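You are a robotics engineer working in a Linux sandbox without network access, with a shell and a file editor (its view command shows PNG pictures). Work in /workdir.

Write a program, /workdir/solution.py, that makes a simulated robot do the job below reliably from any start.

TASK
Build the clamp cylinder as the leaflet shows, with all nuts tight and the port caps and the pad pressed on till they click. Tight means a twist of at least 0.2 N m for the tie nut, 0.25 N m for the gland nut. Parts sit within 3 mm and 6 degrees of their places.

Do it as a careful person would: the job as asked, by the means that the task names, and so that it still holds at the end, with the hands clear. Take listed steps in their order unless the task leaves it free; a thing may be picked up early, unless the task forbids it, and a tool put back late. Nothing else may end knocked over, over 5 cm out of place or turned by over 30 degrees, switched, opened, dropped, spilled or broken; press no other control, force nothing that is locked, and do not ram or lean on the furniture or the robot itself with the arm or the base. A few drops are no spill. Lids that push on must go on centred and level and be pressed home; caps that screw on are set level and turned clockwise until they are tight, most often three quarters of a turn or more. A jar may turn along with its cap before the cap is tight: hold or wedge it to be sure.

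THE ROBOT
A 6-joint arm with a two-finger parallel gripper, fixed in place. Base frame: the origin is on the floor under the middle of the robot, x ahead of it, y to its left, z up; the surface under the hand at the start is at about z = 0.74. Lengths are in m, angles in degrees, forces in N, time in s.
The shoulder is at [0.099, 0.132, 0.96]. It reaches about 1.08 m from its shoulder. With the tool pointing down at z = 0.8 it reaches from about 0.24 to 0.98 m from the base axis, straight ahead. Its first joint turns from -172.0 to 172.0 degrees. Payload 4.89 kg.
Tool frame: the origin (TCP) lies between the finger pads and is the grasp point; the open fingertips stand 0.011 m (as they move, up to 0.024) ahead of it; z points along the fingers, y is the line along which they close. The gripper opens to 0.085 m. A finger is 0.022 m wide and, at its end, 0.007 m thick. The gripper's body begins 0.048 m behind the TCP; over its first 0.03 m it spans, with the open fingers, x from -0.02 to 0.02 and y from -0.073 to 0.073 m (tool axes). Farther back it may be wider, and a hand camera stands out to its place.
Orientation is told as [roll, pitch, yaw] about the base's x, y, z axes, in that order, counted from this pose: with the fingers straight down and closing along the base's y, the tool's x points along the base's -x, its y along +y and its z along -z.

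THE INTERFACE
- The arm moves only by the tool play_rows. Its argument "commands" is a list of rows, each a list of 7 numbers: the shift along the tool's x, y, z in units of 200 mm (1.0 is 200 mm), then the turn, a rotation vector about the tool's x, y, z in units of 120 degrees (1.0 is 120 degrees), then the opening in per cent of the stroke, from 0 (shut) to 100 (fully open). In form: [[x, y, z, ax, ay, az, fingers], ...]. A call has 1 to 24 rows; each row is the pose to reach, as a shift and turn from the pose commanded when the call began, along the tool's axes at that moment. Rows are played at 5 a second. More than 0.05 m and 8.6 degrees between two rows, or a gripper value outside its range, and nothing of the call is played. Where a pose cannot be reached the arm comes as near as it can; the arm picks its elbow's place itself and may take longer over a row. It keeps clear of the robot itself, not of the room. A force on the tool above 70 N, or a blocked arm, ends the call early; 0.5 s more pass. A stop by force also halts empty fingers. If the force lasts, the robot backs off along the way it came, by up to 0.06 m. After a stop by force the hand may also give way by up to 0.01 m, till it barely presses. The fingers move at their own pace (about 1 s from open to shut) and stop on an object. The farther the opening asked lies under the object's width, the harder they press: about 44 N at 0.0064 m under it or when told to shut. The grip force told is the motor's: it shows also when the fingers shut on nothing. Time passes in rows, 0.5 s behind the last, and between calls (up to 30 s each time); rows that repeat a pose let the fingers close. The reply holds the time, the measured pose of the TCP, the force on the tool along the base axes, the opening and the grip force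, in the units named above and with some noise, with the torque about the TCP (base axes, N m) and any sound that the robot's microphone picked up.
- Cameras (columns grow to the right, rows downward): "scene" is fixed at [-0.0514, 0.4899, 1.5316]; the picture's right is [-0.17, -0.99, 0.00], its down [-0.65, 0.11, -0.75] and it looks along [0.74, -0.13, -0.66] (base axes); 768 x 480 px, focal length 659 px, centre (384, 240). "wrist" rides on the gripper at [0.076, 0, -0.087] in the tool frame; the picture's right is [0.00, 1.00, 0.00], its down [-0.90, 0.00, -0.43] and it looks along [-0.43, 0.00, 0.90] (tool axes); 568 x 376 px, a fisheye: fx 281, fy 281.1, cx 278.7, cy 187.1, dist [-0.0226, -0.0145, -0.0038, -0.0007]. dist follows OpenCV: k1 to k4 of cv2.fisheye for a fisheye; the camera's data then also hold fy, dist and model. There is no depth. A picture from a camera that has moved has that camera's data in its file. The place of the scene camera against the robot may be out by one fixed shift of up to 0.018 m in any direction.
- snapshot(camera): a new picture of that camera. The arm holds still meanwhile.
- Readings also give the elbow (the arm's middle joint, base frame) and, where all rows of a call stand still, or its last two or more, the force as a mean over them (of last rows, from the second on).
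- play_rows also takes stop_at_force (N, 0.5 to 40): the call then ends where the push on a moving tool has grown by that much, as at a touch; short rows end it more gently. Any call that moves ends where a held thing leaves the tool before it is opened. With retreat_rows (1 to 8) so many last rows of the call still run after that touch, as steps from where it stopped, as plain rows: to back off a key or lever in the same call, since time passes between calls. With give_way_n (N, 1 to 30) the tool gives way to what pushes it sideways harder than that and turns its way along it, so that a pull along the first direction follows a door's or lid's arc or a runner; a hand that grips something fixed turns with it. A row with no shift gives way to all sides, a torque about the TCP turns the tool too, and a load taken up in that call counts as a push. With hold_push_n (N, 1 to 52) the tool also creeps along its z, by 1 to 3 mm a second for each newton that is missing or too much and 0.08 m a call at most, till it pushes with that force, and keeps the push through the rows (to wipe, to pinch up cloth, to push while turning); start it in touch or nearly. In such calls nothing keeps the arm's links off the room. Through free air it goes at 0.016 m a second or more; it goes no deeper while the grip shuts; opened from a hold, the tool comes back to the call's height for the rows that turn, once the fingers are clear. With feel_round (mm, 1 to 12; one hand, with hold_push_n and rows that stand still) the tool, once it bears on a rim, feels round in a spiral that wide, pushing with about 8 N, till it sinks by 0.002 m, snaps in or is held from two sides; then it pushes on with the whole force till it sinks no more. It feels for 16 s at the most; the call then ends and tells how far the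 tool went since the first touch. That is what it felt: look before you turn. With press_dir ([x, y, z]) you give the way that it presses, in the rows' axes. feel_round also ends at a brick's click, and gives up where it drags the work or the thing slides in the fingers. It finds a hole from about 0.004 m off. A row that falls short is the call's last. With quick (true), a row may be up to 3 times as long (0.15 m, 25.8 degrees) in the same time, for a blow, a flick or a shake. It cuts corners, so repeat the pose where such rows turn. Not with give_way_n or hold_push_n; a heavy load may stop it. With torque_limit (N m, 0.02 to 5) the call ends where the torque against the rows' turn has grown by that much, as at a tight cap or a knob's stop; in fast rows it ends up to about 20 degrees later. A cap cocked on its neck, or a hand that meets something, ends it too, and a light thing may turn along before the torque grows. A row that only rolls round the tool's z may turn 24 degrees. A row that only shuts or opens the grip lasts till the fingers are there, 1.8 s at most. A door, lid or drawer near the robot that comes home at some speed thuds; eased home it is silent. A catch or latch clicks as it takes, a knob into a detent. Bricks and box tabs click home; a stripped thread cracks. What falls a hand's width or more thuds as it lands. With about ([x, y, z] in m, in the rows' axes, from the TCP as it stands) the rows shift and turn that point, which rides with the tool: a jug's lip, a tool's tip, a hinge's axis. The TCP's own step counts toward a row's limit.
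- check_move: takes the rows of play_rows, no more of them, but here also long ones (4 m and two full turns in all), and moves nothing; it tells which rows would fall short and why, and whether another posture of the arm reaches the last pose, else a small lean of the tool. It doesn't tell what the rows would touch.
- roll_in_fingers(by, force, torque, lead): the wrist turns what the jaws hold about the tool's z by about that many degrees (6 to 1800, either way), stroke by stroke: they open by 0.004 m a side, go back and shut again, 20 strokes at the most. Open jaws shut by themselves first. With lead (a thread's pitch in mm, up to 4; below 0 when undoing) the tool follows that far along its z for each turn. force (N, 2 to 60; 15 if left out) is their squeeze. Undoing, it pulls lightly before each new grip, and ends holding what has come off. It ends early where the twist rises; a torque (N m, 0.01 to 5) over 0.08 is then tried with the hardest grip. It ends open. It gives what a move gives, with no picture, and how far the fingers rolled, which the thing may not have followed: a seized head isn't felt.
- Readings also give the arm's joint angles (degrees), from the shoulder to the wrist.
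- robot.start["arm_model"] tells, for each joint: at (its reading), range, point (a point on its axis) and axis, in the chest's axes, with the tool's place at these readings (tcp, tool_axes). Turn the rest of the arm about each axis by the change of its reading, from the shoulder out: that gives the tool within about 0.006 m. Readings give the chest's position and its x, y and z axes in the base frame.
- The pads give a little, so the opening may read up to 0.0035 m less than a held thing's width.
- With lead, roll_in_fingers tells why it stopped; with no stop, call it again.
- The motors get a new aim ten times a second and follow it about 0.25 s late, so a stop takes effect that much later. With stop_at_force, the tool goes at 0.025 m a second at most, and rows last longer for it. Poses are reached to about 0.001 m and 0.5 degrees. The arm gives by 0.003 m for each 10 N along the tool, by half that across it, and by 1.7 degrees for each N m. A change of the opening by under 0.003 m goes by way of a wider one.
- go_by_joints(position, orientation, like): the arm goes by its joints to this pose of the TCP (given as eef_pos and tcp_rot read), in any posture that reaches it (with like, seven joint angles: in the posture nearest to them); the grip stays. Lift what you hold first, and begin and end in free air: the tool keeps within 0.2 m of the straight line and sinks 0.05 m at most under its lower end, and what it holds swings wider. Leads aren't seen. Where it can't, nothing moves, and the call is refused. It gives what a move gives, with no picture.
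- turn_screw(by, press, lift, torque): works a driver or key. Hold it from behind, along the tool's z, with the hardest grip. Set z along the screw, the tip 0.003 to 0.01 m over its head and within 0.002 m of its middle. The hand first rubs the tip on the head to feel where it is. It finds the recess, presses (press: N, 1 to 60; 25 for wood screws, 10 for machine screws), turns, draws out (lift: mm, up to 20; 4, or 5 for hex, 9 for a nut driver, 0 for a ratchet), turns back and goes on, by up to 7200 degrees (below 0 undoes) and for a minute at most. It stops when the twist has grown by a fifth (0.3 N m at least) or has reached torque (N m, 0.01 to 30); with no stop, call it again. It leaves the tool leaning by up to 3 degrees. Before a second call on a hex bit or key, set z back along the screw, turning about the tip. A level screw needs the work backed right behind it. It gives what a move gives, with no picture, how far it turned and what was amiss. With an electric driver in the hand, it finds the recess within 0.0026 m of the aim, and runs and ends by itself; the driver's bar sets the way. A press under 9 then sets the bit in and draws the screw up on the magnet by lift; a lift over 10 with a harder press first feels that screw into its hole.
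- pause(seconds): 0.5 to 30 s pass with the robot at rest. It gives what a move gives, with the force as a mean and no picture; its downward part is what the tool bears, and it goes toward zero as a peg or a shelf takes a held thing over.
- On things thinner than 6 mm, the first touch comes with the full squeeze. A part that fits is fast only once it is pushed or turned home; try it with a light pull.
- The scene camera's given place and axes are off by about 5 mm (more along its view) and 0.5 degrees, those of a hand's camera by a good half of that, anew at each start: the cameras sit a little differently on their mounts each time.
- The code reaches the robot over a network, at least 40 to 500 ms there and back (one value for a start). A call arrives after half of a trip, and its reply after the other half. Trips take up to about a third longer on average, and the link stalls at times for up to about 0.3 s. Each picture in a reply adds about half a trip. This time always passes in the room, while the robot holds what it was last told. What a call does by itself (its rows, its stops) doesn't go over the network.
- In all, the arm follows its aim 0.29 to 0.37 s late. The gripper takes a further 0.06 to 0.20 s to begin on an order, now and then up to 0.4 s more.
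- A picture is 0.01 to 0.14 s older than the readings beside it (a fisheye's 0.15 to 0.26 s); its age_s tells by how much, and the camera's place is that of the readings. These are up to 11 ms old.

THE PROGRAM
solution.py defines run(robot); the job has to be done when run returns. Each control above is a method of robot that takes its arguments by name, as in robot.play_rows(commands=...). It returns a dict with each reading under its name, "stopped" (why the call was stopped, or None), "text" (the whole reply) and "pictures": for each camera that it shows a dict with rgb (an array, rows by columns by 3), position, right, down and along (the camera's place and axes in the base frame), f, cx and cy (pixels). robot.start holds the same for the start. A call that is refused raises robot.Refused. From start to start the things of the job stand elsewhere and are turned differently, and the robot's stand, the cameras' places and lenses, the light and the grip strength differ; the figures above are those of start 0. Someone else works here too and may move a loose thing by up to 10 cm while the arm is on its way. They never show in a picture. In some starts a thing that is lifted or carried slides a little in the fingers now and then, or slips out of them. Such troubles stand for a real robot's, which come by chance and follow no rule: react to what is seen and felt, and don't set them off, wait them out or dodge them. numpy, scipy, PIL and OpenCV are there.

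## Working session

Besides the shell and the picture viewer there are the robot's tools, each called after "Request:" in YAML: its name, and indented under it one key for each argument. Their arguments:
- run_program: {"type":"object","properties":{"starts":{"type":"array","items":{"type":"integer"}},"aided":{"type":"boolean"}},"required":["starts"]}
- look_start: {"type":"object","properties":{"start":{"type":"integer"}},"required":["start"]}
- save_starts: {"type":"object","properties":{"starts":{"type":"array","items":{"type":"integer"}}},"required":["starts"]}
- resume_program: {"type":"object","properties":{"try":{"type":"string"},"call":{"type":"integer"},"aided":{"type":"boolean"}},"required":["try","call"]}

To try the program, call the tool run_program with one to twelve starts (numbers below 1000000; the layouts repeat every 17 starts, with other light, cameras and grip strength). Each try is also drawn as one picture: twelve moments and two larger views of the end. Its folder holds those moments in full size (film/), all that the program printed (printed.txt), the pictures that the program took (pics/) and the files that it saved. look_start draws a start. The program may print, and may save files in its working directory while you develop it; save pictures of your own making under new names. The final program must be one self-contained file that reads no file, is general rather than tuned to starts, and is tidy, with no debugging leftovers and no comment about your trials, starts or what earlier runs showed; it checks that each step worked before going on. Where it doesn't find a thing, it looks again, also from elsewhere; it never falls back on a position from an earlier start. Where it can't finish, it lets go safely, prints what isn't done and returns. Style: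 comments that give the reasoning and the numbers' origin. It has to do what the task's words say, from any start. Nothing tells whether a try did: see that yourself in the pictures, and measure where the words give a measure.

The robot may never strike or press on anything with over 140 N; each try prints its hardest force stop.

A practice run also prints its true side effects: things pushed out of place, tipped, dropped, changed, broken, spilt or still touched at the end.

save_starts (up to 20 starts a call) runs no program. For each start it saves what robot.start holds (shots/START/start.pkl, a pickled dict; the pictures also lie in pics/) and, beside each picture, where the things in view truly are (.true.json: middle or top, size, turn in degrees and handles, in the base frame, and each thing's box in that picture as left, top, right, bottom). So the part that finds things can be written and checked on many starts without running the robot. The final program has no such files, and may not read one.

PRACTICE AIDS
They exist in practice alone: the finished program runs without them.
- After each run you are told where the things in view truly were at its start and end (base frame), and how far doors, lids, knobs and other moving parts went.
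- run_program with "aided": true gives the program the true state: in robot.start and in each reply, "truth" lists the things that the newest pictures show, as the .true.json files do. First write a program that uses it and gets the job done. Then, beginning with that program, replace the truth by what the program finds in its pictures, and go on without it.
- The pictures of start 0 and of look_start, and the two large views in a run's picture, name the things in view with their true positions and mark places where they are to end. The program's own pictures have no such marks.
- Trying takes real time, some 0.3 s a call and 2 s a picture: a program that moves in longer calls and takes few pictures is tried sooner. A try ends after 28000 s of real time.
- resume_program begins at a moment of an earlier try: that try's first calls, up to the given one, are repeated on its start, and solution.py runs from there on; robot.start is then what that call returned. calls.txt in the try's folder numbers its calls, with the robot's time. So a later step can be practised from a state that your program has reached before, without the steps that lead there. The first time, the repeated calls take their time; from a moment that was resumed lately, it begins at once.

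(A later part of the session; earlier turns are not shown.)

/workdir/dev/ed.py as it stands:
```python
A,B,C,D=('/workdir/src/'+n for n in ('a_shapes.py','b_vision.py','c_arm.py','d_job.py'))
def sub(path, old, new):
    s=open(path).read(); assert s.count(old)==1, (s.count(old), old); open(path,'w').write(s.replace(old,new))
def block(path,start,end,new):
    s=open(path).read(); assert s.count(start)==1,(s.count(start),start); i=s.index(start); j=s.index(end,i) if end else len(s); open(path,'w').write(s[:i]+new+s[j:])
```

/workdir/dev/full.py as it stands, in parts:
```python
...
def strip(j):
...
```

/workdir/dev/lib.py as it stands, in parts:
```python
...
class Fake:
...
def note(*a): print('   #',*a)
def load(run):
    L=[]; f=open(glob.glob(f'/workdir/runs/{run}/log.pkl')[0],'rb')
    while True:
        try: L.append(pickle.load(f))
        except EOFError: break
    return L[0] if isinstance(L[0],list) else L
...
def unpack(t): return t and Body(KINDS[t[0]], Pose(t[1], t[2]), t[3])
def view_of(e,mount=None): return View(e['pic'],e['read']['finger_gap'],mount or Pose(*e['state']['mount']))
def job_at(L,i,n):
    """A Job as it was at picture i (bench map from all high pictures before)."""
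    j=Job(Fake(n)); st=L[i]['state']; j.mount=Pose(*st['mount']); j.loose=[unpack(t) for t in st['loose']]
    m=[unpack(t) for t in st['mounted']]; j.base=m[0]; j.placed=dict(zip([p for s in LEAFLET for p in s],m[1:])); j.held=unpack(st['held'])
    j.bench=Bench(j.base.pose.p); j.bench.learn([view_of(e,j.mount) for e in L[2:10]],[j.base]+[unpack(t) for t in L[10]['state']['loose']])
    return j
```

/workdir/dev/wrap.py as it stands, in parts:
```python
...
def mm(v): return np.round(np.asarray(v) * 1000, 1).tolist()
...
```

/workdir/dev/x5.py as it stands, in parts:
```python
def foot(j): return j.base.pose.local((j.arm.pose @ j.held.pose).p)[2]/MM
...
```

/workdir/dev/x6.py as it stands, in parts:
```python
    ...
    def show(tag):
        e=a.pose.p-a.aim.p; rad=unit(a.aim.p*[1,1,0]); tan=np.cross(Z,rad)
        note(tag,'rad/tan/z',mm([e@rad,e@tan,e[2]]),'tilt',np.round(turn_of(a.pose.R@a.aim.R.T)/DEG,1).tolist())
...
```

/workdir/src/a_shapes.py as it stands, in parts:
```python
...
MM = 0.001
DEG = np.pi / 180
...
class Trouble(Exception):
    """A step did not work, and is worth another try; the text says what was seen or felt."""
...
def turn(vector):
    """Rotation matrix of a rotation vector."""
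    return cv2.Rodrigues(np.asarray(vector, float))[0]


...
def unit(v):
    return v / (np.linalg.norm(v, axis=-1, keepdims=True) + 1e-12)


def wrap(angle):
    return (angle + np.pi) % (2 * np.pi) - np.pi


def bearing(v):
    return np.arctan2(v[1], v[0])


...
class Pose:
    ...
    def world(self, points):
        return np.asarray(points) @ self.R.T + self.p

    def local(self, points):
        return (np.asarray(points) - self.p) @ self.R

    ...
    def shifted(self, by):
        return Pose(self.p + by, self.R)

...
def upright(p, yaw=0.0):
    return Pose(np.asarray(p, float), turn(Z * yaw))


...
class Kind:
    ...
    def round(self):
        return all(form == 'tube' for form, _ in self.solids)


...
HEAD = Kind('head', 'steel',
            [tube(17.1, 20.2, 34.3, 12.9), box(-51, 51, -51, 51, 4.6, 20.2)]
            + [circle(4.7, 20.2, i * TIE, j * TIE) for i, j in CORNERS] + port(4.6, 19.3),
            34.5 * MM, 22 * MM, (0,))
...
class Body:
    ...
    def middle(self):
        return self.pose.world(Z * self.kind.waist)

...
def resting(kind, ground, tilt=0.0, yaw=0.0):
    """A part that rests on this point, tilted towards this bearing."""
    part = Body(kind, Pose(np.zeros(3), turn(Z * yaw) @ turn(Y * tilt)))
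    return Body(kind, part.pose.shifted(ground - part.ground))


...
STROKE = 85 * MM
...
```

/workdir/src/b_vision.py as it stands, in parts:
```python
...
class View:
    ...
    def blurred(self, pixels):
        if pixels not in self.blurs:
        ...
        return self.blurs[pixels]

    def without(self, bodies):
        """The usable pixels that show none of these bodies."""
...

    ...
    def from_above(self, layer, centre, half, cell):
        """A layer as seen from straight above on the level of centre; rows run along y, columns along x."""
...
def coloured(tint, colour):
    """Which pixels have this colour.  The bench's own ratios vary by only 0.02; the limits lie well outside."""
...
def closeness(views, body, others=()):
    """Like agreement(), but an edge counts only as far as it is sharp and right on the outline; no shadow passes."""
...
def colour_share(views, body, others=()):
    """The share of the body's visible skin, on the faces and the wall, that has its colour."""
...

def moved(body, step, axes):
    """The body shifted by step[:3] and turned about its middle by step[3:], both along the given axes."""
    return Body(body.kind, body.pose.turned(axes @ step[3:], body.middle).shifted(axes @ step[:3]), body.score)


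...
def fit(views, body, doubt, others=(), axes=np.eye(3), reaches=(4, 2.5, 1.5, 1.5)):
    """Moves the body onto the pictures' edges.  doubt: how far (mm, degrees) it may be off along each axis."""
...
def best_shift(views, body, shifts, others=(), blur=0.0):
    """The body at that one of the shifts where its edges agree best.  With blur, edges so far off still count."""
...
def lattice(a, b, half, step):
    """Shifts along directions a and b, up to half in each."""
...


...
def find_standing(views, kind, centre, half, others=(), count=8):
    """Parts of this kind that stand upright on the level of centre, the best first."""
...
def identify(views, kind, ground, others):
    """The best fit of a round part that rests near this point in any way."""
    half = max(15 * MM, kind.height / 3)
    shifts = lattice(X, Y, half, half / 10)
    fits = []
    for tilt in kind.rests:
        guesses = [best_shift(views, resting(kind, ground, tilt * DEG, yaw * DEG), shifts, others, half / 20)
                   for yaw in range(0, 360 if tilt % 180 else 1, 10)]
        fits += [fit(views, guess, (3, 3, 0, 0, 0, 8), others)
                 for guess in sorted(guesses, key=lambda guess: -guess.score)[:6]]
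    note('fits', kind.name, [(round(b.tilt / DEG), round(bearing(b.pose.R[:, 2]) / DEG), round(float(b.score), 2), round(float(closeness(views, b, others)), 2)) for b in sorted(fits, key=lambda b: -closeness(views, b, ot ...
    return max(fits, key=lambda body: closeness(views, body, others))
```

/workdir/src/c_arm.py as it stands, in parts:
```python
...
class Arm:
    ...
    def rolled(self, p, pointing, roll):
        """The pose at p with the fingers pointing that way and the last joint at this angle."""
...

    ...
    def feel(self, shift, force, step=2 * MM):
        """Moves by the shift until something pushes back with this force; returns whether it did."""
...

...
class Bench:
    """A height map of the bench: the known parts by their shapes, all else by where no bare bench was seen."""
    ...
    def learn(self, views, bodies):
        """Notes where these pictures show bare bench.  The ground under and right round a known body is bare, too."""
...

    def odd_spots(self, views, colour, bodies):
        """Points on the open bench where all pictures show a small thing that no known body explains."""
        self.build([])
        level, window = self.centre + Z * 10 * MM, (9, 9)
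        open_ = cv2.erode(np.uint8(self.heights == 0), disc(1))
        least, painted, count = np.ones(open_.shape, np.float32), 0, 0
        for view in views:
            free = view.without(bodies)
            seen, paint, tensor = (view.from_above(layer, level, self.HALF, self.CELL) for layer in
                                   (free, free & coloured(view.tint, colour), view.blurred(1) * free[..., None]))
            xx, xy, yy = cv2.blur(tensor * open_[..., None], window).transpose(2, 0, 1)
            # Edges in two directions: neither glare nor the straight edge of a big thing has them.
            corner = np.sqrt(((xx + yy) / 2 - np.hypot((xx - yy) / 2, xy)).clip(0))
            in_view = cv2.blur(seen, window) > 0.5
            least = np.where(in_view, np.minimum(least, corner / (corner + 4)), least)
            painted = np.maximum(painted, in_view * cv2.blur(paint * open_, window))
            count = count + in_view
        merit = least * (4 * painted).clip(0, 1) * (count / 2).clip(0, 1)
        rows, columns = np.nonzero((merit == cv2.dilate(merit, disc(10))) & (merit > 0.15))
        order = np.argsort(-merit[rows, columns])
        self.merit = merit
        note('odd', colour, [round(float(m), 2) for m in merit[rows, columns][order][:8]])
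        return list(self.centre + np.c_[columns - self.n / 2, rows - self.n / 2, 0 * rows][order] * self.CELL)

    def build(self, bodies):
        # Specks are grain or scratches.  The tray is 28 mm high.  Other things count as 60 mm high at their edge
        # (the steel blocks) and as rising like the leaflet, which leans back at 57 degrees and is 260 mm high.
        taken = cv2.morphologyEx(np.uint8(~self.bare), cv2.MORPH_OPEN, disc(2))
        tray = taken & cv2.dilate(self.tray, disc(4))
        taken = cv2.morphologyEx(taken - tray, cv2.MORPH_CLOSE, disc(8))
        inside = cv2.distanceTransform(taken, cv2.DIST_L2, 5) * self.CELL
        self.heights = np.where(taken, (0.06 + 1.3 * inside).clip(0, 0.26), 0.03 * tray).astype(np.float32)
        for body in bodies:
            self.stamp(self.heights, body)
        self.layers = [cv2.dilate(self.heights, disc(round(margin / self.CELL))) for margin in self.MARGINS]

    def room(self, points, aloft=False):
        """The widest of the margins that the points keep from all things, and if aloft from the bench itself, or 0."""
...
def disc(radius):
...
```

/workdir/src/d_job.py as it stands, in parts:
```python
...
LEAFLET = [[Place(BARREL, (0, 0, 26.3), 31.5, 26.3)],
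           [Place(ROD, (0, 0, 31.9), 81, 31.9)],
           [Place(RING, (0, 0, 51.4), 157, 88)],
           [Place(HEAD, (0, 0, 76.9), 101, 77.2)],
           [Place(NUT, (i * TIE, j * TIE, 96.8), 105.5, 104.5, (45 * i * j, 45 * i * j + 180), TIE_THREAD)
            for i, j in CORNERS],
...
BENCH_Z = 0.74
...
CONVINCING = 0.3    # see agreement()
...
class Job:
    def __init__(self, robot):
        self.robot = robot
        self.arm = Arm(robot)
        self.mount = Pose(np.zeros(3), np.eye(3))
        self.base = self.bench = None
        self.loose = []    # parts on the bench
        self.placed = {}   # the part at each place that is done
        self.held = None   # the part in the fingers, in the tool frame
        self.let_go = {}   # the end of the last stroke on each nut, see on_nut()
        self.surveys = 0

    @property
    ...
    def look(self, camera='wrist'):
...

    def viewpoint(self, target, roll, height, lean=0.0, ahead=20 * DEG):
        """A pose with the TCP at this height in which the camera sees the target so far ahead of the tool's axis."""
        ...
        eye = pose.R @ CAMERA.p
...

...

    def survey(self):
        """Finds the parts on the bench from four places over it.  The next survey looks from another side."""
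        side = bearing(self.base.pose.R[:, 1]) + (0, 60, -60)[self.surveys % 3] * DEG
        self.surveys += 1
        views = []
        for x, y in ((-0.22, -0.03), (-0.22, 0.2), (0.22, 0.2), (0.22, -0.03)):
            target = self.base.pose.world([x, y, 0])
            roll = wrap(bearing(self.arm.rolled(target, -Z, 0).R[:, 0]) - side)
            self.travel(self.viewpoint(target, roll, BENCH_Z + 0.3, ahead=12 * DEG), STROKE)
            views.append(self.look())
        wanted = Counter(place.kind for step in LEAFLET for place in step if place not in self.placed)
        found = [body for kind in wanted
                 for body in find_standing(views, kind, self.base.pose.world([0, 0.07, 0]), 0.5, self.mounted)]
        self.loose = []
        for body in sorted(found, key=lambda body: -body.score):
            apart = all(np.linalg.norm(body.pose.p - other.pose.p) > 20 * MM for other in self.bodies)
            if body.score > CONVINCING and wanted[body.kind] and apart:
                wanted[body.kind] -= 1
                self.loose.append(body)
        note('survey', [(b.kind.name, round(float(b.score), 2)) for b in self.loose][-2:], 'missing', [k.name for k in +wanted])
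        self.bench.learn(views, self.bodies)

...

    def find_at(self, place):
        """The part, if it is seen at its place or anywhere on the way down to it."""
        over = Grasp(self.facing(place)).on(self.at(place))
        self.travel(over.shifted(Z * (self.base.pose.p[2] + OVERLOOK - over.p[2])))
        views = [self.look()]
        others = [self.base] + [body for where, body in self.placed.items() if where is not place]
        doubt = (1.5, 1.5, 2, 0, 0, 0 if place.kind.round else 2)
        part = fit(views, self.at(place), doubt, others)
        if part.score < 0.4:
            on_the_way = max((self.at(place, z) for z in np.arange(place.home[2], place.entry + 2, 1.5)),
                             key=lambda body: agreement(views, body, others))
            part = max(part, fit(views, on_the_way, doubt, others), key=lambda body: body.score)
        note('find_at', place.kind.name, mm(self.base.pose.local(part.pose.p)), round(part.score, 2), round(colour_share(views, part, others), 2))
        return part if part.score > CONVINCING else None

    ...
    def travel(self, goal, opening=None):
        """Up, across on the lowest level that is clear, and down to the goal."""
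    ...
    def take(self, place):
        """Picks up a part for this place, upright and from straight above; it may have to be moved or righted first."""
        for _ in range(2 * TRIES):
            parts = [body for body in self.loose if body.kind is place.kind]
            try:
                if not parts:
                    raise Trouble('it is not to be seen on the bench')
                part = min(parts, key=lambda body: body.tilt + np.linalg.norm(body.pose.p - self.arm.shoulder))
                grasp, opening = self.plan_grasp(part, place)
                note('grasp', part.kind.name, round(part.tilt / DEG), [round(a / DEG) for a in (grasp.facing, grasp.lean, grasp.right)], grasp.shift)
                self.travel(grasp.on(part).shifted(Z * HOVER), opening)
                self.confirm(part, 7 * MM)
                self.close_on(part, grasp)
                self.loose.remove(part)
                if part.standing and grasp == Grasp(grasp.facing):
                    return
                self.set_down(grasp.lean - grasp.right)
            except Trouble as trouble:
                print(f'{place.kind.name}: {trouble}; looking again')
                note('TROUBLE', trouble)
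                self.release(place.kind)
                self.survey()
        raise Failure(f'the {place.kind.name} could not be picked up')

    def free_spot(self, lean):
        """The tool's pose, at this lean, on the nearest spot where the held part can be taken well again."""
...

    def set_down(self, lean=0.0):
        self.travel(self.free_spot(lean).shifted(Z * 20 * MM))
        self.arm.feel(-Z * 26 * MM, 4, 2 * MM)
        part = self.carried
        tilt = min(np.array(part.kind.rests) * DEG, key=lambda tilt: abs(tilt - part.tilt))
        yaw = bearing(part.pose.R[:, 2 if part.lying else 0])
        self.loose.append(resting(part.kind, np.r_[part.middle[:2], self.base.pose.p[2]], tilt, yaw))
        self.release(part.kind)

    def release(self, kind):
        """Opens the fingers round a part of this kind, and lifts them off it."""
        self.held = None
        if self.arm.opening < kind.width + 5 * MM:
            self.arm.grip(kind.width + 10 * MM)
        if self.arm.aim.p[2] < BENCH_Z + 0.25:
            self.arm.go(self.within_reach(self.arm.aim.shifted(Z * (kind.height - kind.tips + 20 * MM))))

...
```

```bash
cd /workdir && cat > /tmp/e.py <<'EOF'
exec(open('/workdir/dev/ed.py').read())
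block(C,"    def odd_spots(self","    def build(self",'''    def odd_spots(self, views, colours, bodies, near):
        """Points on the open bench where all pictures show a small thing that no known body explains; the clearest
        and nearest first."""
        self.build([])
        level, window = self.centre + Z * 10 * MM, (9, 9)
        open_ = cv2.erode(np.uint8(self.heights == 0), disc(1))
        least, painted, count = np.ones(open_.shape, np.float32), 0, 0
        for view in views:
            free = view.without(bodies)
            paint = free & np.any([coloured(view.tint, colour) for colour in colours], 0)
            seen, paint, tensor = (view.from_above(layer, level, self.HALF, self.CELL)
                                   for layer in (free, paint, view.blurred(1) * free[..., None]))
            xx, xy, yy = cv2.blur(tensor * open_[..., None], window).transpose(2, 0, 1)
            # Edges in two directions: neither glare nor the straight edge of a big thing has them.
            corner = np.sqrt(((xx + yy) / 2 - np.hypot((xx - yy) / 2, xy)).clip(0))
            in_view = cv2.blur(seen, window) > 0.5
            least = np.where(in_view, np.minimum(least, corner / (corner + 4)), least)
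            painted = np.maximum(painted, in_view * cv2.blur(paint * open_, window))
            count = count + in_view
        merit = least * (4 * painted).clip(0, 1) * (count / 2).clip(0, 1)
        rows, columns = np.nonzero((merit == cv2.dilate(merit, disc(10))) & (merit > 0.2))
        spots = self.centre + np.c_[columns - self.n / 2, rows - self.n / 2, 0 * rows] * self.CELL
        return list(spots[np.argsort(0.6 * np.linalg.norm((spots - near)[:, :2], axis=1) - merit[rows, columns])])

''')
block(D,"    def survey(self):","    def find_at(self",'''    def overview(self):
        """Pictures of the bench from four places over it, each time from another side."""
        side = bearing(self.base.pose.R[:, 1]) + (0, 60, -60)[self.surveys % 3] * DEG
        self.surveys += 1
        views = []
        for x, y in ((-0.22, -0.03), (-0.22, 0.2), (0.22, 0.2), (0.22, -0.03)):
            target = self.base.pose.world([x, y, 0])
            roll = wrap(bearing(self.arm.rolled(target, -Z, 0).R[:, 0]) - side)
            self.travel(self.viewpoint(target, roll, BENCH_Z + 0.3, ahead=12 * DEG), STROKE)
            views.append(self.look())
        return views

    def missing(self):
        """The kinds of the parts that are neither on their places nor known to be on the bench."""
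        wanted = Counter(place.kind for step in LEAFLET for place in step if place not in self.placed)
        return list(wanted - Counter(body.kind for body in self.loose))

    def is_vacant(self, spot):
        return all(np.linalg.norm((spot - body.middle)[:2]) > 15 * MM for body in self.bodies)

    def survey(self):
        """Brings the list of loose parts up to date."""
        scene_of_trouble = self.arm.pose.p
        views = self.overview()
        self.loose = [body for body in self.loose
                      if shows(views, fit(views, body, (1.5, 1.5, 0, 0, 0, 2), self.bodies, reaches=(2, 1.5)), self.bodies)]
        known = len(self.loose)
        found = [body for kind in self.missing()
                 for body in find_standing(views, kind, self.base.pose.world([0, 0.07, 0]), 0.5, self.bodies)]
        for body in sorted(found, key=lambda body: -body.score):
            if body.score > CONVINCING and body.kind in self.missing() and self.is_vacant(body.middle):
                self.loose.append(body)
        note('survey', known, [(b.kind.name, round(float(b.score), 2)) for b in self.loose[known:]][-3:], 'missing', [k.name for k in self.missing()])
        self.bench.learn(views, self.bodies)
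        # The parts are laid out upright.  One that turns up later may have fallen, and from this high a part on its
        # head looks much like one on its foot.
        for body in self.loose[known:] if self.surveys > 1 else []:
            if body.kind.round:
                self.loose.remove(body)
                self.examine(body.ground)
        if self.missing():
            spots = self.bench.odd_spots(views, {kind.colour for kind in self.missing()}, self.bodies, scene_of_trouble)
            fresh = [spot for spot in spots if all(np.linalg.norm(spot - old) > 15 * MM for old in self.blanks)]
            for spot in fresh[:5]:
                if any(kind.round for kind in self.missing()) and self.is_vacant(spot) and not self.examine(spot):
                    self.blanks.append(spot)

    def examine(self, spot):
        """Looks closely at a spot from three sides; returns whether a missing part rests there, in whatever way."""
        kinds = [kind for kind in self.missing() if kind.round]
        lowest = spot[2] + 0.05 + max(kind.height for kind in kinds)
        self.bench.build(self.bodies)
        views = []
        for roll in sorted(np.array([-120, 0, 120]) * DEG, key=lambda roll: roll * -self.arm.roll(self.arm.aim)):
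            poses = (self.viewpoint(spot + Z * 10 * MM, roll, height, 12 * DEG, 25 * DEG)
                     for height in np.arange(lowest, BENCH_Z + 0.3, 15 * MM))
            pose = next((pose for pose in poses if self.room(pose, STROKE) >= 12 * MM), None)
            if pose:
                self.travel(pose, STROKE)
                views.append(self.look())
        if not views:
            return False
        part = max((identify(views, kind, spot, self.bodies) for kind in kinds),
                   key=lambda body: closeness(views, body, self.bodies) * shows(views, body, self.bodies))
        note('examined', mm(self.base.pose.local(spot))[:2], part.kind.name, 'tilt', round(part.tilt / DEG), 'at', mm(self.base.pose.local(part.middle)), 'score %.2f close %.2f colour %.2f' % (part.score, closeness(views, part, self.bodies), colour_share(views, part, self.bodies)))
        found = shows(views, part, self.bodies) and closeness(views, part, self.bodies) > 0.17 and self.is_vacant(part.middle)
        self.loose += [part] * bool(found)
        return found

    def confirm(self, part, leeway):
        """Looks whether a part is still where it was seen, and notes its place more exactly."""
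        views = [self.look()]
        sight = unit(part.middle - views[0].camera.p)
        axes = turn(Z * bearing(sight))
        depth = float(sight[2] < -0.5)  # a camera that is low over the bench can't tell how far off the part is
        others = [body for body in self.bodies if body is not part]
        near = best_shift(views, part, lattice(depth * axes[:, 0], axes[:, 1], 8 * MM, MM), others)
        seen = fit(views, near, (3 * depth, 3, 0, 0, 0, 5), others, axes)
        note('confirm', part.kind.name, mm(seen.pose.p - part.pose.p), round(seen.score, 2), round(colour_share(views, seen, others), 2), depth)
        if not shows(views, seen, others) or np.linalg.norm(seen.middle - part.middle) > leeway:
            raise Trouble('it is no longer where it was seen')
        part.pose = seen.pose

''')
sub(B,'''def moved(body, step, axes):''','''def shows(views, body, others=()):
    """Whether the pictures show a body that has been fitted to them, by its edges and by its colour."""
    return body.score > 0.25 and colour_share(views, body, others) > 0.3


def moved(body, step, axes):''')
sub(B,"""    note('fits', kind.name, [(round(b.tilt / DEG), round(bearing(b.pose.R[:, 2]) / DEG), round(float(b.score), 2), round(float(closeness(views, b, others)), 2)) for b in sorted(fits, key=lambda b: -closeness(views, b, others))[:8]])
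""","""    note('fits', kind.name, [(round(b.tilt / DEG), round(bearing(b.pose.R[:, 2]) / DEG), round(float(b.score), 2), round(float(closeness(views, b, others)), 2)) for b in sorted(fits, key=lambda b: -closeness(views, b, others))[:4]])
""")
sub(D,'''        self.surveys = 0
''','''        self.blanks = []   # spots on the bench that looked odd, but where there was no part
        self.surveys = 0
''')
sub(D,'''                note('TROUBLE', trouble)
                self.release(place.kind)
                self.survey()
        raise''','''                note('TROUBLE', trouble)
                self.loose = [body for body in self.loose if body is not part]
                self.release(place.kind)
                self.survey()
        raise''')
sub(D,'''            parts = [body for body in self.loose if body.kind is place.kind]
            try:
                if not parts:
                    raise Trouble('it is not to be seen on the bench')
                part = min(parts, key=lambda body: body.tilt + np.linalg.norm(body.pose.p - self.arm.shoulder))
''','''            part = min((body for body in self.loose if body.kind is place.kind), default=None,
                       key=lambda body: body.tilt + np.linalg.norm(body.pose.p - self.arm.shoulder))
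            try:
                if not part:
                    raise Trouble('it is not to be seen on the bench')
''')
block(D,"    def set_down(self","    def release(self",'''    def set_down(self, lean=0.0):
        self.travel(self.free_spot(lean).shifted(Z * 20 * MM))
        self.arm.feel(-Z * 26 * MM, 4, 2 * MM)
        part = self.carried
        tilt = min(np.array(part.kind.rests) * DEG, key=lambda tilt: abs(tilt - part.tilt))
        yaw = bearing(part.pose.R[:, 2 if part.lying else 0])
        self.loose.append(resting(part.kind, np.r_[part.middle[:2], self.base.pose.p[2]], tilt, yaw))
        self.release(part.kind)
        if lean and part.standing:  # the two ends of a lying cap look alike, so it may have been set on its head
            self.examine(self.loose.pop().ground)

''')
EOF
python3 /tmp/e.py && grep -n "grasp\|TIP\|truth\|snap" runs/016_start1/trace.txt | head -70
```

```text
1:1 snap 0
3:3 snap 1
5:5 snap 2
7:7 snap 3
9:9 snap 4
11:11 snap 5
15:14 snap 6
17:16 snap 7
19:18 snap 8
21:20 snap 9
23:   # TIP tie nut -47 0.0075
25:22 snap 10
31:26 snap 11
44:36 snap 12
45:   # truth tie nut [1.8, -4.4, -0.0] tilt 90 believed 90 yaw -59.0 30 z 0.752 [0.026, 0.026, 0.015]
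48:39 snap 13
49:   # truth tie nut [0.0, 0.0, -0.0] tilt 90 believed 90 yaw -59.0 30 z 0.752 [0.026, 0.026, 0.015]
51:41 snap 14
52:   # truth tie nut [0.0, 0.0, -0.0] tilt 90 believed 90 yaw -59.0 30 z 0.752 [0.026, 0.026, 0.015]
55:44 snap 15
56:   # truth tie nut [0.0, 0.0, -0.0] tilt 90 believed 90 yaw -59.0 30 z 0.752 [0.026, 0.026, 0.015]
57:   # TIP tie nut 43 0.0
62:48 snap 16
64:50 snap 17
66:52 snap 18
68:54 snap 19
70:   # TIP red port cap 43 0.0125
72:56 snap 20
80:62 snap 21
92:71 snap 22
93:   # truth red port cap [-1.8, 0.9, -0.0] tilt 89 believed 90 yaw 164.0 -105 z 0.749 [0.019, 0.019, 0.014]
95:73 snap 23
96:   # truth red port cap [0.0, 0.0, -0.0] tilt 89 believed 90 yaw 164.0 -105 z 0.749 [0.019, 0.019, 0.014]
99:76 snap 24
100:   # truth red port cap [-0.0, 0.0, -0.0] tilt 89 believed 90 yaw 164.0 -105 z 0.749 [0.019, 0.019, 0.014]
103:79 snap 25
104:   # truth red port cap [0.0, 0.0, -0.0] tilt 89 believed 90 yaw 164.0 -105 z 0.749 [0.019, 0.019, 0.014]
105:   # TIP red port cap 43 0.0
110:83 snap 26
112:85 snap 27
114:87 snap 28
116:89 snap 29
118:   # TIP gland nut -47 0.0125
120:91 snap 30
125:94 snap 31
137:103 snap 32
138:   # truth gland nut [2.7, -1.6, 0.0] tilt 90 believed 90 yaw 150.0 60 z 0.763 [0.046, 0.046, 0.032]
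140:105 snap 33
141:   # truth gland nut [0.0, 0.0, 0.0] tilt 90 believed 90 yaw 150.0 60 z 0.763 [0.046, 0.046, 0.032]
144:108 snap 34
145:   # truth gland nut [0.0, 0.0, 0.0] tilt 90 believed 90 yaw 150.0 60 z 0.763 [0.046, 0.046, 0.032]
148:111 snap 35
149:   # truth gland nut [0.0, 0.0, 0.0] tilt 90 believed 90 yaw 150.0 60 z 0.763 [0.046, 0.046, 0.032]
150:   # TIP gland nut -47 0.02
153:114 snap 36
154:   # truth gland nut [0.0, 0.0, 0.0] tilt 90 believed 90 yaw 150.0 60 z 0.763 [0.046, 0.046, 0.032]
158:118 snap 37
159:   # truth gland nut [0.0, 0.0, 0.0] tilt 90 believed 90 yaw 150.0 60 z 0.763 [0.046, 0.046, 0.032]
169:127 snap 38
170:   # truth gland nut [-0.1, 0.3, 0.0] tilt 180 believed 180 yaw 106.0 -119 z 0.756 [0.046, 0.046, 0.032]
172:129 snap 39
173:   # truth gland nut [0.0, 0.0, 0.0] tilt 180 believed 180 yaw 106.0 -119 z 0.756 [0.046, 0.046, 0.032]
175:131 snap 40
176:   # truth gland nut [0.0, 0.0, 0.0] tilt 180 believed 180 yaw 106.0 -119 z 0.756 [0.046, 0.046, 0.032]
178:133 snap 41
179:   # truth gland nut [0.0, 0.0, 0.0] tilt 180 believed 180 yaw 106.0 -119 z 0.756 [0.046, 0.046, 0.032]
180:   # grasp gland nut 180 [120, -47, -90] 0.0
183:136 snap 42
184:   # truth gland nut [0.0, 0.0, 0.0] tilt 180 believed 180 yaw 106.0 -119 z 0.756 [0.046, 0.046, 0.032]
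187:139 snap 43
```

```bash
cd /workdir && cat > dev/conf.py <<'EOF'
exec(open('/workdir/dev/lib.py').read())
NAMES={'barrel':'cylinder barrel','head':'cylinder head','blue port cap':'port cap','red port cap':'port cap'}
rng=np.random.default_rng(0)
def note(*a): global LAST; LAST=a
for run,n in [('016_start1',1),('016_start2',2),('016_start11',11),('016_start14',14)]:
    L=load(run); tr=open(f'/workdir/runs/{run}/trace.txt').read().splitlines()
    j=job_at(L,12,n); idx=[]
    for k,l in enumerate(tr):
        if '# TIP' in l or '# grasp' in l:
            if l.endswith(' 0.0') and 'TIP' in l: continue
            s=[int(x.split()[-1]) for x in tr[k:k+12] if ' snap ' in x][:2]; idx+=[(i,l.strip()[:50],w) for i,w in zip(s,('hover','down'))]
    for i,l,w in idx:
        e=L[i]; j.loose=[unpack(t) for t in e['state']['loose']]; v=view_of(e); j.look=lambda:v
        tcp=np.array(e['read']['eef_pos']); part=min(j.loose,key=lambda b:np.linalg.norm((b.middle-tcp)[:2]))
        c=[t for t in e['truth'] if t['name']==NAMES.get(part.kind.name,part.kind.name)]
        if not c: print(run,i,l,w,'not in view'); continue
        t=min(c,key=lambda t:np.linalg.norm(t['centre']-part.middle))
        err=lambda:mm((part.pose.world(Z*part.kind.height/2)-t['centre']))[:2]
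        e0=err()
        try: j.confirm(part,7*MM if w=='hover' else 3.5*MM); r='ok'
        except Trouble: r='TROUBLE'
        print(run[4:],i,l[2:],w,'tilt',round(part.tilt/DEG),t['tilt'],r,e0,'->',err(),[float(x) for x in LAST[3:]])
EOF
python3 dev/conf.py
```

```text
start1 10 TIP tie nut -47 0.0075 hover tilt 0 0 ok [0.2, -0.4] -> [0.5, -0.4] [0.54, 0.96, 1.0]
start1 11 TIP tie nut -47 0.0075 down tilt 0 0 ok [0.7, -0.5] -> [0.9, -0.3] [0.68, 0.96, 1.0]
start1 20 TIP red port cap 43 0.0125 hover tilt 0 0 ok [0.9, 1.1] -> [0.6, 0.6] [0.63, 0.89, 1.0]
start1 21 TIP red port cap 43 0.0125 down tilt 0 0 ok [0.5, 0.9] -> [0.4, 0.9] [0.53, 0.79, 0.0]
start1 30 TIP gland nut -47 0.0125 hover tilt 0 0 ok [-0.4, 0.1] -> [0.4, 0.1] [0.62, 0.96, 1.0]
start1 31 TIP gland nut -47 0.0125 down tilt 0 0 ok [0.4, 0.1] -> [0.5, 0.2] [0.71, 0.96, 1.0]
start1 36 TIP gland nut -47 0.02 hover tilt 90 90 ok [0.0, 0.0] -> [1.2, 0.7] [0.28, 0.98, 1.0]
start1 37 TIP gland nut -47 0.02 down tilt 90 90 ok [0.0, 0.0] -> [1.7, -0.0] [0.4, 0.96, 1.0]
start1 42 grasp gland nut 180 [120, -47, -90] 0.0 hover tilt 180 180 ok [0.0, 0.0] -> [1.1, -0.0] [0.64, 0.98, 1.0]
start1 43 grasp gland nut 180 [120, -47, -90] 0.0 down tilt 180 180 ok [0.0, 0.0] -> [1.2, 0.1] [0.59, 0.98, 1.0]
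start1 44 grasp gland nut 90 [60, -47, -90] 0.0 hover tilt 90 90 TROUBLE [2.8, -1.4] -> [2.8, -1.4] [0.34, 0.9, 1.0]
start1 45 grasp gland nut 90 [60, -47, -90] 0.0 down tilt 90 90 ok [0.0, 0.0] -> [0.1, -0.2] [0.4, 0.93, 1.0]
start1 46 grasp gland nut 0 [105, 0, 0] 0 hover tilt 0 0 ok [-0.6, -0.4] -> [0.3, 0.1] [0.63, 0.96, 1.0]
start1 47 grasp gland nut 0 [105, 0, 0] 0 down tilt 0 0 ok [0.3, 0.2] -> [0.2, 0.0] [0.53, 0.96, 1.0]
start2 10 TIP gland bush -47 0.02 hover tilt 0 0 ok [0.6, 0.0] -> [-0.2, -0.0] [0.63, 0.91, 1.0]
start2 11 TIP gland bush -47 0.02 down tilt 0 0 ok [-0.2, 0.0] -> [-0.6, 0.6] [0.53, 0.97, 1.0]
start2 16 TIP gland bush -47 0.0125 hover tilt 90 74 ok [0.0, 0.0] -> [1.4, 0.8] [0.25, 0.77, 1.0]
start2 17 TIP gland bush -47 0.0125 down tilt 90 74 TROUBLE [0.0, 0.0] -> [0.0, 0.0] [0.22, 0.82, 1.0]
016_start2 22 # grasp gland bush 180 [225, -47, -90] 0.0 hover not in view
016_start2 23 # grasp gland bush 180 [225, -47, -90] 0.0 down not in view
start2 24 grasp gland bush 90 [165, -47, -90] 0.0 hover tilt 90 74 TROUBLE [7.0, 1.1] -> [7.0, 1.1] [0.24, 0.67, 1.0]
start2 25 grasp gland bush 90 [165, -47, -90] 0.0 down tilt 90 74 TROUBLE [0.0, 0.0] -> [0.0, 0.0] [0.21, 0.75, 1.0]
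start2 26 grasp gland bush 0 [225, 0, 0] 0 hover tilt 0 0 TROUBLE [-7.7, 1.7] -> [-7.7, 1.7] [0.54, 0.97, 1.0]
start2 27 grasp gland bush 0 [225, 0, 0] 0 down tilt 0 0 ok [1.0, 0.5] -> [1.4, 1.5] [0.57, 0.97, 1.0]
start2 31 grasp gland bush 0 [225, 0, 0] 0 hover tilt 0 0 ok [0.9, 0.2] -> [-0.6, 0.4] [0.55, 0.97, 1.0]
start2 32 grasp gland bush 0 [225, 0, 0] 0 down tilt 0 0 ok [-0.5, 0.4] -> [-0.2, 0.9] [0.55, 0.97, 1.0]
start2 34 TIP clamp pad 43 0.0125 hover tilt 0 0 ok [0.9, 1.2] -> [1.0, 1.8] [0.69, 0.97, 1.0]
start2 35 TIP clamp pad 43 0.0125 down tilt 0 0 ok [1.0, 1.8] -> [0.9, 1.9] [0.35, 0.92, 0.0]
start2 40 TIP wiper 43 0.0125 hover tilt 0 0 ok [-0.6, -0.4] -> [-0.2, 1.2] [0.64, 0.97, 1.0]
start2 41 TIP wiper 43 0.0125 down tilt 0 0 ok [-0.2, 1.2] -> [-0.5, 1.2] [0.54, 0.87, 0.0]
start11 10 TIP barrel -47 0.02 hover tilt 0 0 ok [0.3, 0.3] -> [0.6, 0.9] [0.64, 0.96, 1.0]
start11 11 TIP barrel -47 0.02 down tilt 0 0 ok [0.6, 0.9] -> [-0.0, 0.3] [0.56, 0.96, 1.0]
start11 16 grasp barrel 90 [-120, 43, 90] 0.0 hover tilt 90 90 ok [0.0, 0.0] -> [-0.0, -0.7] [0.58, 0.97, 1.0]
start11 17 grasp barrel 90 [-120, 43, 90] 0.0 down tilt 90 90 ok [0.0, 0.0] -> [-0.0, 0.0] [0.47, 0.95, 0.0]
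start11 18 grasp barrel 0 [240, 0, 0] 0 hover tilt 0 0 ok [-0.3, -0.1] -> [0.4, 0.2] [0.64, 0.94, 1.0]
start11 19 grasp barrel 0 [240, 0, 0] 0 down tilt 0 0 ok [0.4, 0.2] -> [0.3, 0.5] [0.58, 0.94, 1.0]
start11 21 TIP piston rod -57 0.02 hover tilt 0 0 ok [1.1, 0.4] -> [1.5, -0.1] [0.6, 0.95, 1.0]
start11 22 TIP piston rod -57 0.02 down tilt 0 0 ok [1.5, -0.1] -> [1.3, -0.1] [0.55, 0.93, 1.0]
start11 27 grasp piston rod 100 [-90, 43, 100] 0.0 hover tilt 100 100 ok [0.0, 0.0] -> [0.5, -1.7] [0.5, 0.77, 1.0]
start11 28 grasp piston rod 100 [-90, 43, 100] 0.0 down tilt 100 100 ok [0.0, 0.0] -> [0.8, -0.0] [0.5, 0.79, 0.0]
start11 29 grasp piston rod 0 [270, 0, 0] 0 hover tilt 0 0 ok [0.5, -0.7] -> [0.6, 0.2] [0.62, 0.95, 1.0]
start11 30 grasp piston rod 0 [270, 0, 0] 0 down tilt 0 0 ok [0.6, 0.2] -> [0.6, -0.0] [0.65, 0.95, 1.0]
start11 32 TIP stop ring 43 0.0075 hover tilt 0 0 ok [1.4, 0.9] -> [0.6, -0.5] [0.63, 0.96, 1.0]
start11 33 TIP stop ring 43 0.0075 down tilt 0 0 ok [0.6, -0.5] -> [0.5, -0.5] [0.49, 0.96, 0.0]
start11 38 TIP blue port cap -47 0.0125 hover tilt 0 0 ok [0.3, 0.6] -> [0.9, -0.0] [0.61, 0.94, 1.0]
start11 39 TIP blue port cap -47 0.0125 down tilt 0 0 ok [0.9, -0.0] -> [0.6, -0.7] [0.42, 0.81, 1.0]
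start11 44 TIP blue port cap -47 -1 hover tilt 0 0 ok [0.4, 1.4] -> [0.6, 0.3] [0.58, 0.95, 1.0]
start11 45 TIP blue port cap -47 -1 down tilt 0 0 ok [0.1, 0.2] -> [0.1, -0.9] [0.6, 0.96, 1.0]
start14 10 TIP wiper 43 0.0125 hover tilt 0 0 ok [0.2, -0.5] -> [-0.4, -0.3] [0.66, 0.92, 1.0]
start14 11 TIP wiper 43 0.0125 down tilt 0 0 ok [-0.4, -0.3] -> [-0.4, -0.3] [0.64, 0.87, 0.0]
start14 16 TIP wiper 43 0.0125 hover tilt 90 90 ok [0.0, 0.0] -> [0.3, -0.0] [0.64, 0.97, 1.0]
start14 17 TIP wiper 43 0.0125 down tilt 90 90 ok [0.0, 0.0] -> [0.2, 0.4] [0.69, 0.91, 0.0]
start14 22 grasp wiper 180 [180, 43, 90] 0.0 hover tilt 180 180 ok [0.0, 0.0] -> [-0.3, 0.1] [0.67, 0.95, 1.0]
start14 23 grasp wiper 180 [180, 43, 90] 0.0 down tilt 180 180 ok [0.0, 0.0] -> [0.0, -0.2] [0.67, 0.87, 0.0]
start14 24 grasp wiper 90 [150, 43, 90] 0.0 hover tilt 90 90 ok [0.7, 1.9] -> [-0.2, 0.8] [0.63, 0.92, 1.0]
start14 25 grasp wiper 90 [150, 43, 90] 0.0 down tilt 90 90 ok [0.0, 0.0] -> [0.4, 0.7] [0.71, 0.85, 0.0]
start14 26 grasp wiper 0 [210, 0, 0] 0 hover tilt 0 0 ok [-0.1, -0.1] -> [0.2, -0.5] [0.63, 0.97, 1.0]
start14 27 grasp wiper 0 [210, 0, 0] 0 down tilt 0 0 ok [0.2, -0.5] -> [0.2, -0.1] [0.57, 0.97, 1.0]
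start14 29 TIP tie nut -47 0.0125 hover tilt 0 0 ok [0.6, -0.4] -> [0.6, -0.4] [0.47, 0.96, 1.0]
start14 30 TIP tie nut -47 0.0125 down tilt 0 0 ok [0.6, -0.4] -> [0.7, 0.0] [0.63, 0.96, 1.0]
start14 35 TIP tie nut -47 0.0125 hover tilt 90 90 TROUBLE [0.0, 0.0] -> [0.0, 0.0] [0.25, 0.71, 1.0]
start14 36 TIP tie nut -47 0.0125 down tilt 90 90 ok [0.0, 0.0] -> [1.0, -0.2] [0.28, 0.48, 1.0]
start14 41 grasp tie nut 180 [210, -47, -90] 0.0 hover tilt 180 180 ok [0.0, 0.0] -> [0.7, -0.3] [0.4, 0.98, 1.0]
start14 42 grasp tie nut 180 [210, -47, -90] 0.0 down tilt 180 180 ok [0.0, 0.0] -> [0.8, -0.3] [0.49, 0.98, 1.0]
start14 43 grasp tie nut 90 [180, -47, -90] 0.0 hover tilt 90 90 ok [0.2, 1.5] -> [1.1, -0.1] [0.31, 0.82, 1.0]
start14 44 grasp tie nut 90 [180, -47, -90] 0.0 down tilt 90 90 ok [0.0, 0.0] -> [0.9, -0.1] [0.29, 0.63, 1.0]
start14 45 grasp tie nut 0 [225, 0, 0] 0 hover tilt 0 0 ok [-0.4, -0.4] -> [0.2, -0.7] [0.57, 0.96, 1.0]
start14 46 grasp tie nut 0 [225, 0, 0] 0 down tilt 0 0 ok [0.2, -0.7] -> [-0.1, -0.5] [0.56, 0.96, 1.0]
start14 48 TIP gland bush 43 0.0125 hover tilt 0 0 ok [0.0, -0.7] -> [-0.5, -0.5] [0.59, 0.97, 1.0]
start14 49 TIP gland bush 43 0.0125 down tilt 0 0 ok [-0.5, -0.5] -> [-0.4, -0.6] [0.48, 0.82, 0.0]
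```

```bash
cd /workdir && cat > /tmp/e.py <<'EOF'
exec(open('/workdir/dev/ed.py').read())
sub(D,'''        seen = fit(views, near, (3 * depth, 3, 0, 0, 0, 5), others, axes)
''','''        # The mirror images on a lying steel part can fit nearly as well as its edges, so the nearer fit is favoured.
        seen = max((fit(views, guess, (3 * depth, 3, 0, 0, 0, 5), others, axes) for guess in (part, near)),
                   key=lambda body: body.score - 0.012 * np.linalg.norm(body.middle - part.middle) / MM)
''')
sub(B,'''    """Whether the pictures show a body that has been fitted to them, by its edges and by its colour."""
    return body.score > 0.25 and colour_share(views, body, others) > 0.3
''','''    """Whether the pictures show a body that has been fitted to them.  A lying one has fewer sharp edges to show."""
    edges, colour = (0.18, 0.4) if body.lying else (0.27, 0.3)
    return body.score > edges and colour_share(views, body, others) > colour
''')
EOF
python3 /tmp/e.py && python3 dev/conf.py | grep -v "tilt 0 0 ok\|180 ok"
cat > dev/surv.py <<'EOF'
exec(open('/workdir/dev/lib.py').read())
# first survey on logged runs, against the truth where there is one
def note(*a): global LAST; LAST=a
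for run in sys.argv[1:]:
    L=load(run); n=int(run.split('start')[1]); j=Job(Fake(n)); st=L[10]['state']; j.mount=Pose(*st['mount']); j.base=unpack(st['mounted'][0]); j.bench=Bench(j.base.pose.p)
    j.bench.learn([view_of(e,j.mount) for e in L[2:6]],[j.base]); views=[view_of(e,j.mount) for e in L[6:10]]; j.overview=lambda:views; j.examine=lambda s:print('examine',mm(j.base.pose.local(s))); t0=time.time(); j.survey()
    T={ (t['name'],round(t['centre'][0],3)):t for e in L[6:10] for t in e['truth'] or []}.values()
    err=[min(np.linalg.norm((t['centre']-b.middle)[:2]) for t in T) if T else 0 for b in j.loose if b.kind is not HEAD]
    print(run,len(j.loose),'err %.1f'%(max(err)*1000),[(b.kind.name[:6],round(float(b.score),2)) for b in j.loose[-5:]],round(time.time()-t0,1),'s',end=' ')
    t0=time.time(); S=[(b.kind.name[:6],round(float(fit(views,b,(1.5,1.5,0,0,0,2),j.bodies,reaches=(2,1.5)).score),2),round(float(colour_share(views,b,j.bodies)),2)) for b in j.loose]; print(min(S,key=lambda s:s[1]),min(S,key=lambda s:s[2]),round(time.time()-t0,1))
EOF
python3 dev/surv.py $(cd runs; ls -d 015* 016*)
```

```text
start1 36 TIP gland nut -47 0.02 hover tilt 90 90 ok [0.0, 0.0] -> [1.2, 0.7] [0.28, 0.98, 1.0]
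start1 37 TIP gland nut -47 0.02 down tilt 90 90 ok [0.0, 0.0] -> [1.0, 0.3] [0.41, 0.98, 1.0]
start1 44 grasp gland nut 90 [60, -47, -90] 0.0 hover tilt 90 90 ok [2.8, -1.4] -> [2.4, -0.9] [0.28, 0.93, 1.0]
start1 45 grasp gland nut 90 [60, -47, -90] 0.0 down tilt 90 90 ok [0.0, 0.0] -> [0.1, -0.2] [0.4, 0.93, 1.0]
start2 16 TIP gland bush -47 0.0125 hover tilt 90 74 ok [0.0, 0.0] -> [1.4, 0.8] [0.25, 0.77, 1.0]
start2 17 TIP gland bush -47 0.0125 down tilt 90 74 ok [0.0, 0.0] -> [1.6, 0.7] [0.22, 0.82, 1.0]
016_start2 22 # grasp gland bush 180 [225, -47, -90] 0.0 hover not in view
016_start2 23 # grasp gland bush 180 [225, -47, -90] 0.0 down not in view
start2 24 grasp gland bush 90 [165, -47, -90] 0.0 hover tilt 90 74 ok [7.0, 1.1] -> [4.0, 0.0] [0.25, 0.59, 1.0]
start2 25 grasp gland bush 90 [165, -47, -90] 0.0 down tilt 90 74 TROUBLE [0.0, 0.0] -> [0.0, 0.0] [0.21, 0.75, 1.0]
start2 26 grasp gland bush 0 [225, 0, 0] 0 hover tilt 0 0 TROUBLE [-7.7, 1.7] -> [-7.7, 1.7] [0.54, 0.97, 1.0]
start11 16 grasp barrel 90 [-120, 43, 90] 0.0 hover tilt 90 90 ok [0.0, 0.0] -> [-0.0, -0.7] [0.58, 0.97, 1.0]
start11 17 grasp barrel 90 [-120, 43, 90] 0.0 down tilt 90 90 ok [0.0, 0.0] -> [-0.0, 0.0] [0.47, 0.95, 0.0]
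start11 27 grasp piston rod 100 [-90, 43, 100] 0.0 hover tilt 100 100 ok [0.0, 0.0] -> [0.5, -1.7] [0.5, 0.77, 1.0]
start11 28 grasp piston rod 100 [-90, 43, 100] 0.0 down tilt 100 100 ok [0.0, 0.0] -> [0.8, -0.0] [0.5, 0.79, 0.0]
start14 16 TIP wiper 43 0.0125 hover tilt 90 90 ok [0.0, 0.0] -> [0.3, -0.0] [0.64, 0.97, 1.0]
start14 17 TIP wiper 43 0.0125 down tilt 90 90 ok [0.0, 0.0] -> [0.2, 0.4] [0.69, 0.91, 0.0]
start14 24 grasp wiper 90 [150, 43, 90] 0.0 hover tilt 90 90 ok [0.7, 1.9] -> [-0.2, 0.8] [0.64, 0.92, 1.0]
start14 25 grasp wiper 90 [150, 43, 90] 0.0 down tilt 90 90 ok [0.0, 0.0] -> [0.4, 0.7] [0.71, 0.85, 0.0]
start14 35 TIP tie nut -47 0.0125 hover tilt 90 90 ok [0.0, 0.0] -> [1.1, -1.7] [0.25, 0.71, 1.0]
start14 36 TIP tie nut -47 0.0125 down tilt 90 90 ok [0.0, 0.0] -> [0.9, -0.2] [0.28, 0.5, 1.0]
start14 43 grasp tie nut 90 [180, -47, -90] 0.0 hover tilt 90 90 ok [0.2, 1.5] -> [1.1, 0.0] [0.33, 0.8, 1.0]
start14 44 grasp tie nut 90 [180, -47, -90] 0.0 down tilt 90 90 ok [0.0, 0.0] -> [0.9, -0.3] [0.31, 0.61, 1.0]
015_start10 14 err 1.7 [('tie nu', 0.51), ('tie nu', 0.5), ('tie nu', 0.48), ('blue p', 0.47), ('red po', 0.46)] 14.7 s ('red po', 0.46, 0.72) ('gland ', 0.56, 0.7) 0.7
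015_start11 14 err 3.1 [('gland ', 0.52), ('tie nu', 0.5), ('tie nu', 0.49), ('red po', 0.48), ('blue p', 0.46)] 14.8 s ('blue p', 0.46, 0.84) ('clamp ', 0.57, 0.84) 0.8
examine [-223.2, -159.1, 0.0]
015_start12 13 err 2.1 [('tie nu', 0.48), ('tie nu', 0.48), ('blue p', 0.47), ('red po', 0.45), ('tie nu', 0.43)] 14.9 s ('tie nu', 0.43, 0.99) ('red po', 0.45, 0.81) 0.6Traceback (most recent call last):
  File "/workdir/dev/surv.py", line 5, in <module>
    L=load(run); n=int(run.split('start')[1]); j=Job(Fake(n)); st=L[10]['state']; j.mount=Pose(*st['mount']); j.base=unpack(st['mounted'][0]); j.bench=Bench(j.base.pose.p)
                                                                  ~^^^^
IndexError: list index out of range
```

```bash
cd /workdir && sed -i 's/st=L\[10\]/st=L[9]/; s/j.examine=lambda s:print(.examine.,/j.examine=lambda s:print("examine",[k.name for k in j.missing()],/' dev/surv.py && python3 dev/surv.py $(cd runs; ls -d 015_start1[2-5] 015_start? 016*) 2>&1 | cut -c1-260; grep "survey" runs/015_start12/trace.txt | head -3
```

```text
examine ['gland bush'] [-223.2, -159.1, 0.0]
015_start12 13 err 2.1 [('tie nu', 0.48), ('tie nu', 0.48), ('blue p', 0.47), ('red po', 0.45), ('tie nu', 0.43)] 14.5 s ('tie nu', 0.43, 0.99) ('red po', 0.45, 0.81) 0.6
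examine ['stop ring', 'tie nut', 'blue port cap'] [242.9, -63.5, 0.0]
examine ['stop ring', 'tie nut', 'blue port cap'] [654.3, 114.1, 0.0]
examine ['stop ring', 'tie nut', 'blue port cap'] [231.8, 114.0, 0.0]
examine ['stop ring', 'tie nut', 'blue port cap'] [286.0, -163.2, 0.0]
examine ['stop ring', 'tie nut', 'blue port cap'] [449.3, -289.7, 0.0]
015_start13 11 err 3.6 [('piston', 0.36), ('wiper', 0.36), ('head', 0.34), ('tie nu', 0.32), ('tie nu', 0.3)] 15.3 s ('tie nu', 0.3, 0.82) ('clamp ', 0.39, 0.69) 0.5
015_start14 14 err 1.8 [('tie nu', 0.49), ('piston', 0.49), ('blue p', 0.48), ('red po', 0.46), ('tie nu', 0.46)] 16.3 s ('red po', 0.46, 0.81) ('clamp ', 0.56, 0.63) 0.7
015_start15 14 err 1.3 [('wiper', 0.51), ('stop r', 0.48), ('red po', 0.47), ('blue p', 0.47), ('tie nu', 0.42)] 14.2 s ('tie nu', 0.41, 0.98) ('blue p', 0.46, 0.76) 0.7
examine ['blue port cap'] [192.3, -80.4, 0.0]
examine ['blue port cap'] [-494.6, 178.6, 0.0]
examine ['blue port cap'] [-659.7, 156.4, 0.0]
examine ['blue port cap'] [-549.8, 103.7, 0.0]
015_start3 13 err 2.5 [('piston', 0.41), ('clamp ', 0.39), ('head', 0.38), ('tie nu', 0.37), ('tie nu', 0.34)] 14.6 s ('tie nu', 0.35, 0.99) ('clamp ', 0.39, 0.54) 0.6
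015_start4 14 err 1.6 [('piston', 0.51), ('red po', 0.5), ('tie nu', 0.49), ('blue p', 0.45), ('tie nu', 0.4)] 14.6 s ('tie nu', 0.4, 0.99) ('blue p', 0.46, 0.8) 0.8
015_start6 13 err 1.7 [('piston', 0.48), ('tie nu', 0.47), ('tie nu', 0.46), ('tie nu', 0.45), ('tie nu', 0.42)] 15.7 s ('tie nu', 0.42, 0.98) ('red po', 0.49, 0.84) 0.6
015_start8 14 err 1.0 [('blue p', 0.49), ('stop r', 0.46), ('tie nu', 0.45), ('tie nu', 0.42), ('tie nu', 0.41)] 15.4 s ('tie nu', 0.41, 0.99) ('blue p', 0.49, 0.77) 0.7
016_start1 14 err 4.1 [('tie nu', 0.46), ('blue p', 0.45), ('tie nu', 0.45), ('gland ', 0.42), ('tie nu', 0.38)] 14.4 s ('tie nu', 0.38, 0.99) ('gland ', 0.41, 0.59) 0.7
016_start11 14 err 1.9 [('tie nu', 0.51), ('tie nu', 0.51), ('gland ', 0.5), ('red po', 0.47), ('blue p', 0.45)] 15.4 s ('blue p', 0.45, 0.87) ('clamp ', 0.57, 0.8) 0.7
016_start14 14 err 1.8 [('blue p', 0.52), ('tie nu', 0.51), ('tie nu', 0.5), ('tie nu', 0.46), ('red po', 0.44)] 15.3 s ('red po', 0.44, 0.78) ('clamp ', 0.55, 0.67) 0.7
016_start2 14 err 1.1 [('tie nu', 0.55), ('piston', 0.51), ('red po', 0.5), ('blue p', 0.48), ('stop r', 0.43)] 15.8 s ('blue p', 0.48, 0.88) ('red po', 0.49, 0.85) 0.7
   # survey [('blue port cap', 0.47), ('red port cap', 0.46)] missing ['gland bush']
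   # survey [('blue port cap', 0.49), ('tie nut', 0.49)] missing []
```

```bash
cd /workdir && grep "#" runs/015_start13/trace.txt | head; grep "#" runs/015_start3/trace.txt | head -12; cat > /tmp/v.py <<'EOF'
exec(open('/workdir/dev/lib.py').read())
ims=[]
for run in ('015_start13','015_start3'):
    L=load(run); ims.append(np.hstack([L[i]['pic']['rgb'] for i in (6,8)]))
cv2.imwrite('/workdir/v/a.png',np.vstack(ims)[...,::-1])
EOF
python3 /tmp/v.py
```

```text
   # base [380.5, 570.3, 739.5] 0.53 0.46 0.48
   # base [330.5, 569.5, 739.8] 0.56 0.45 0.5
```

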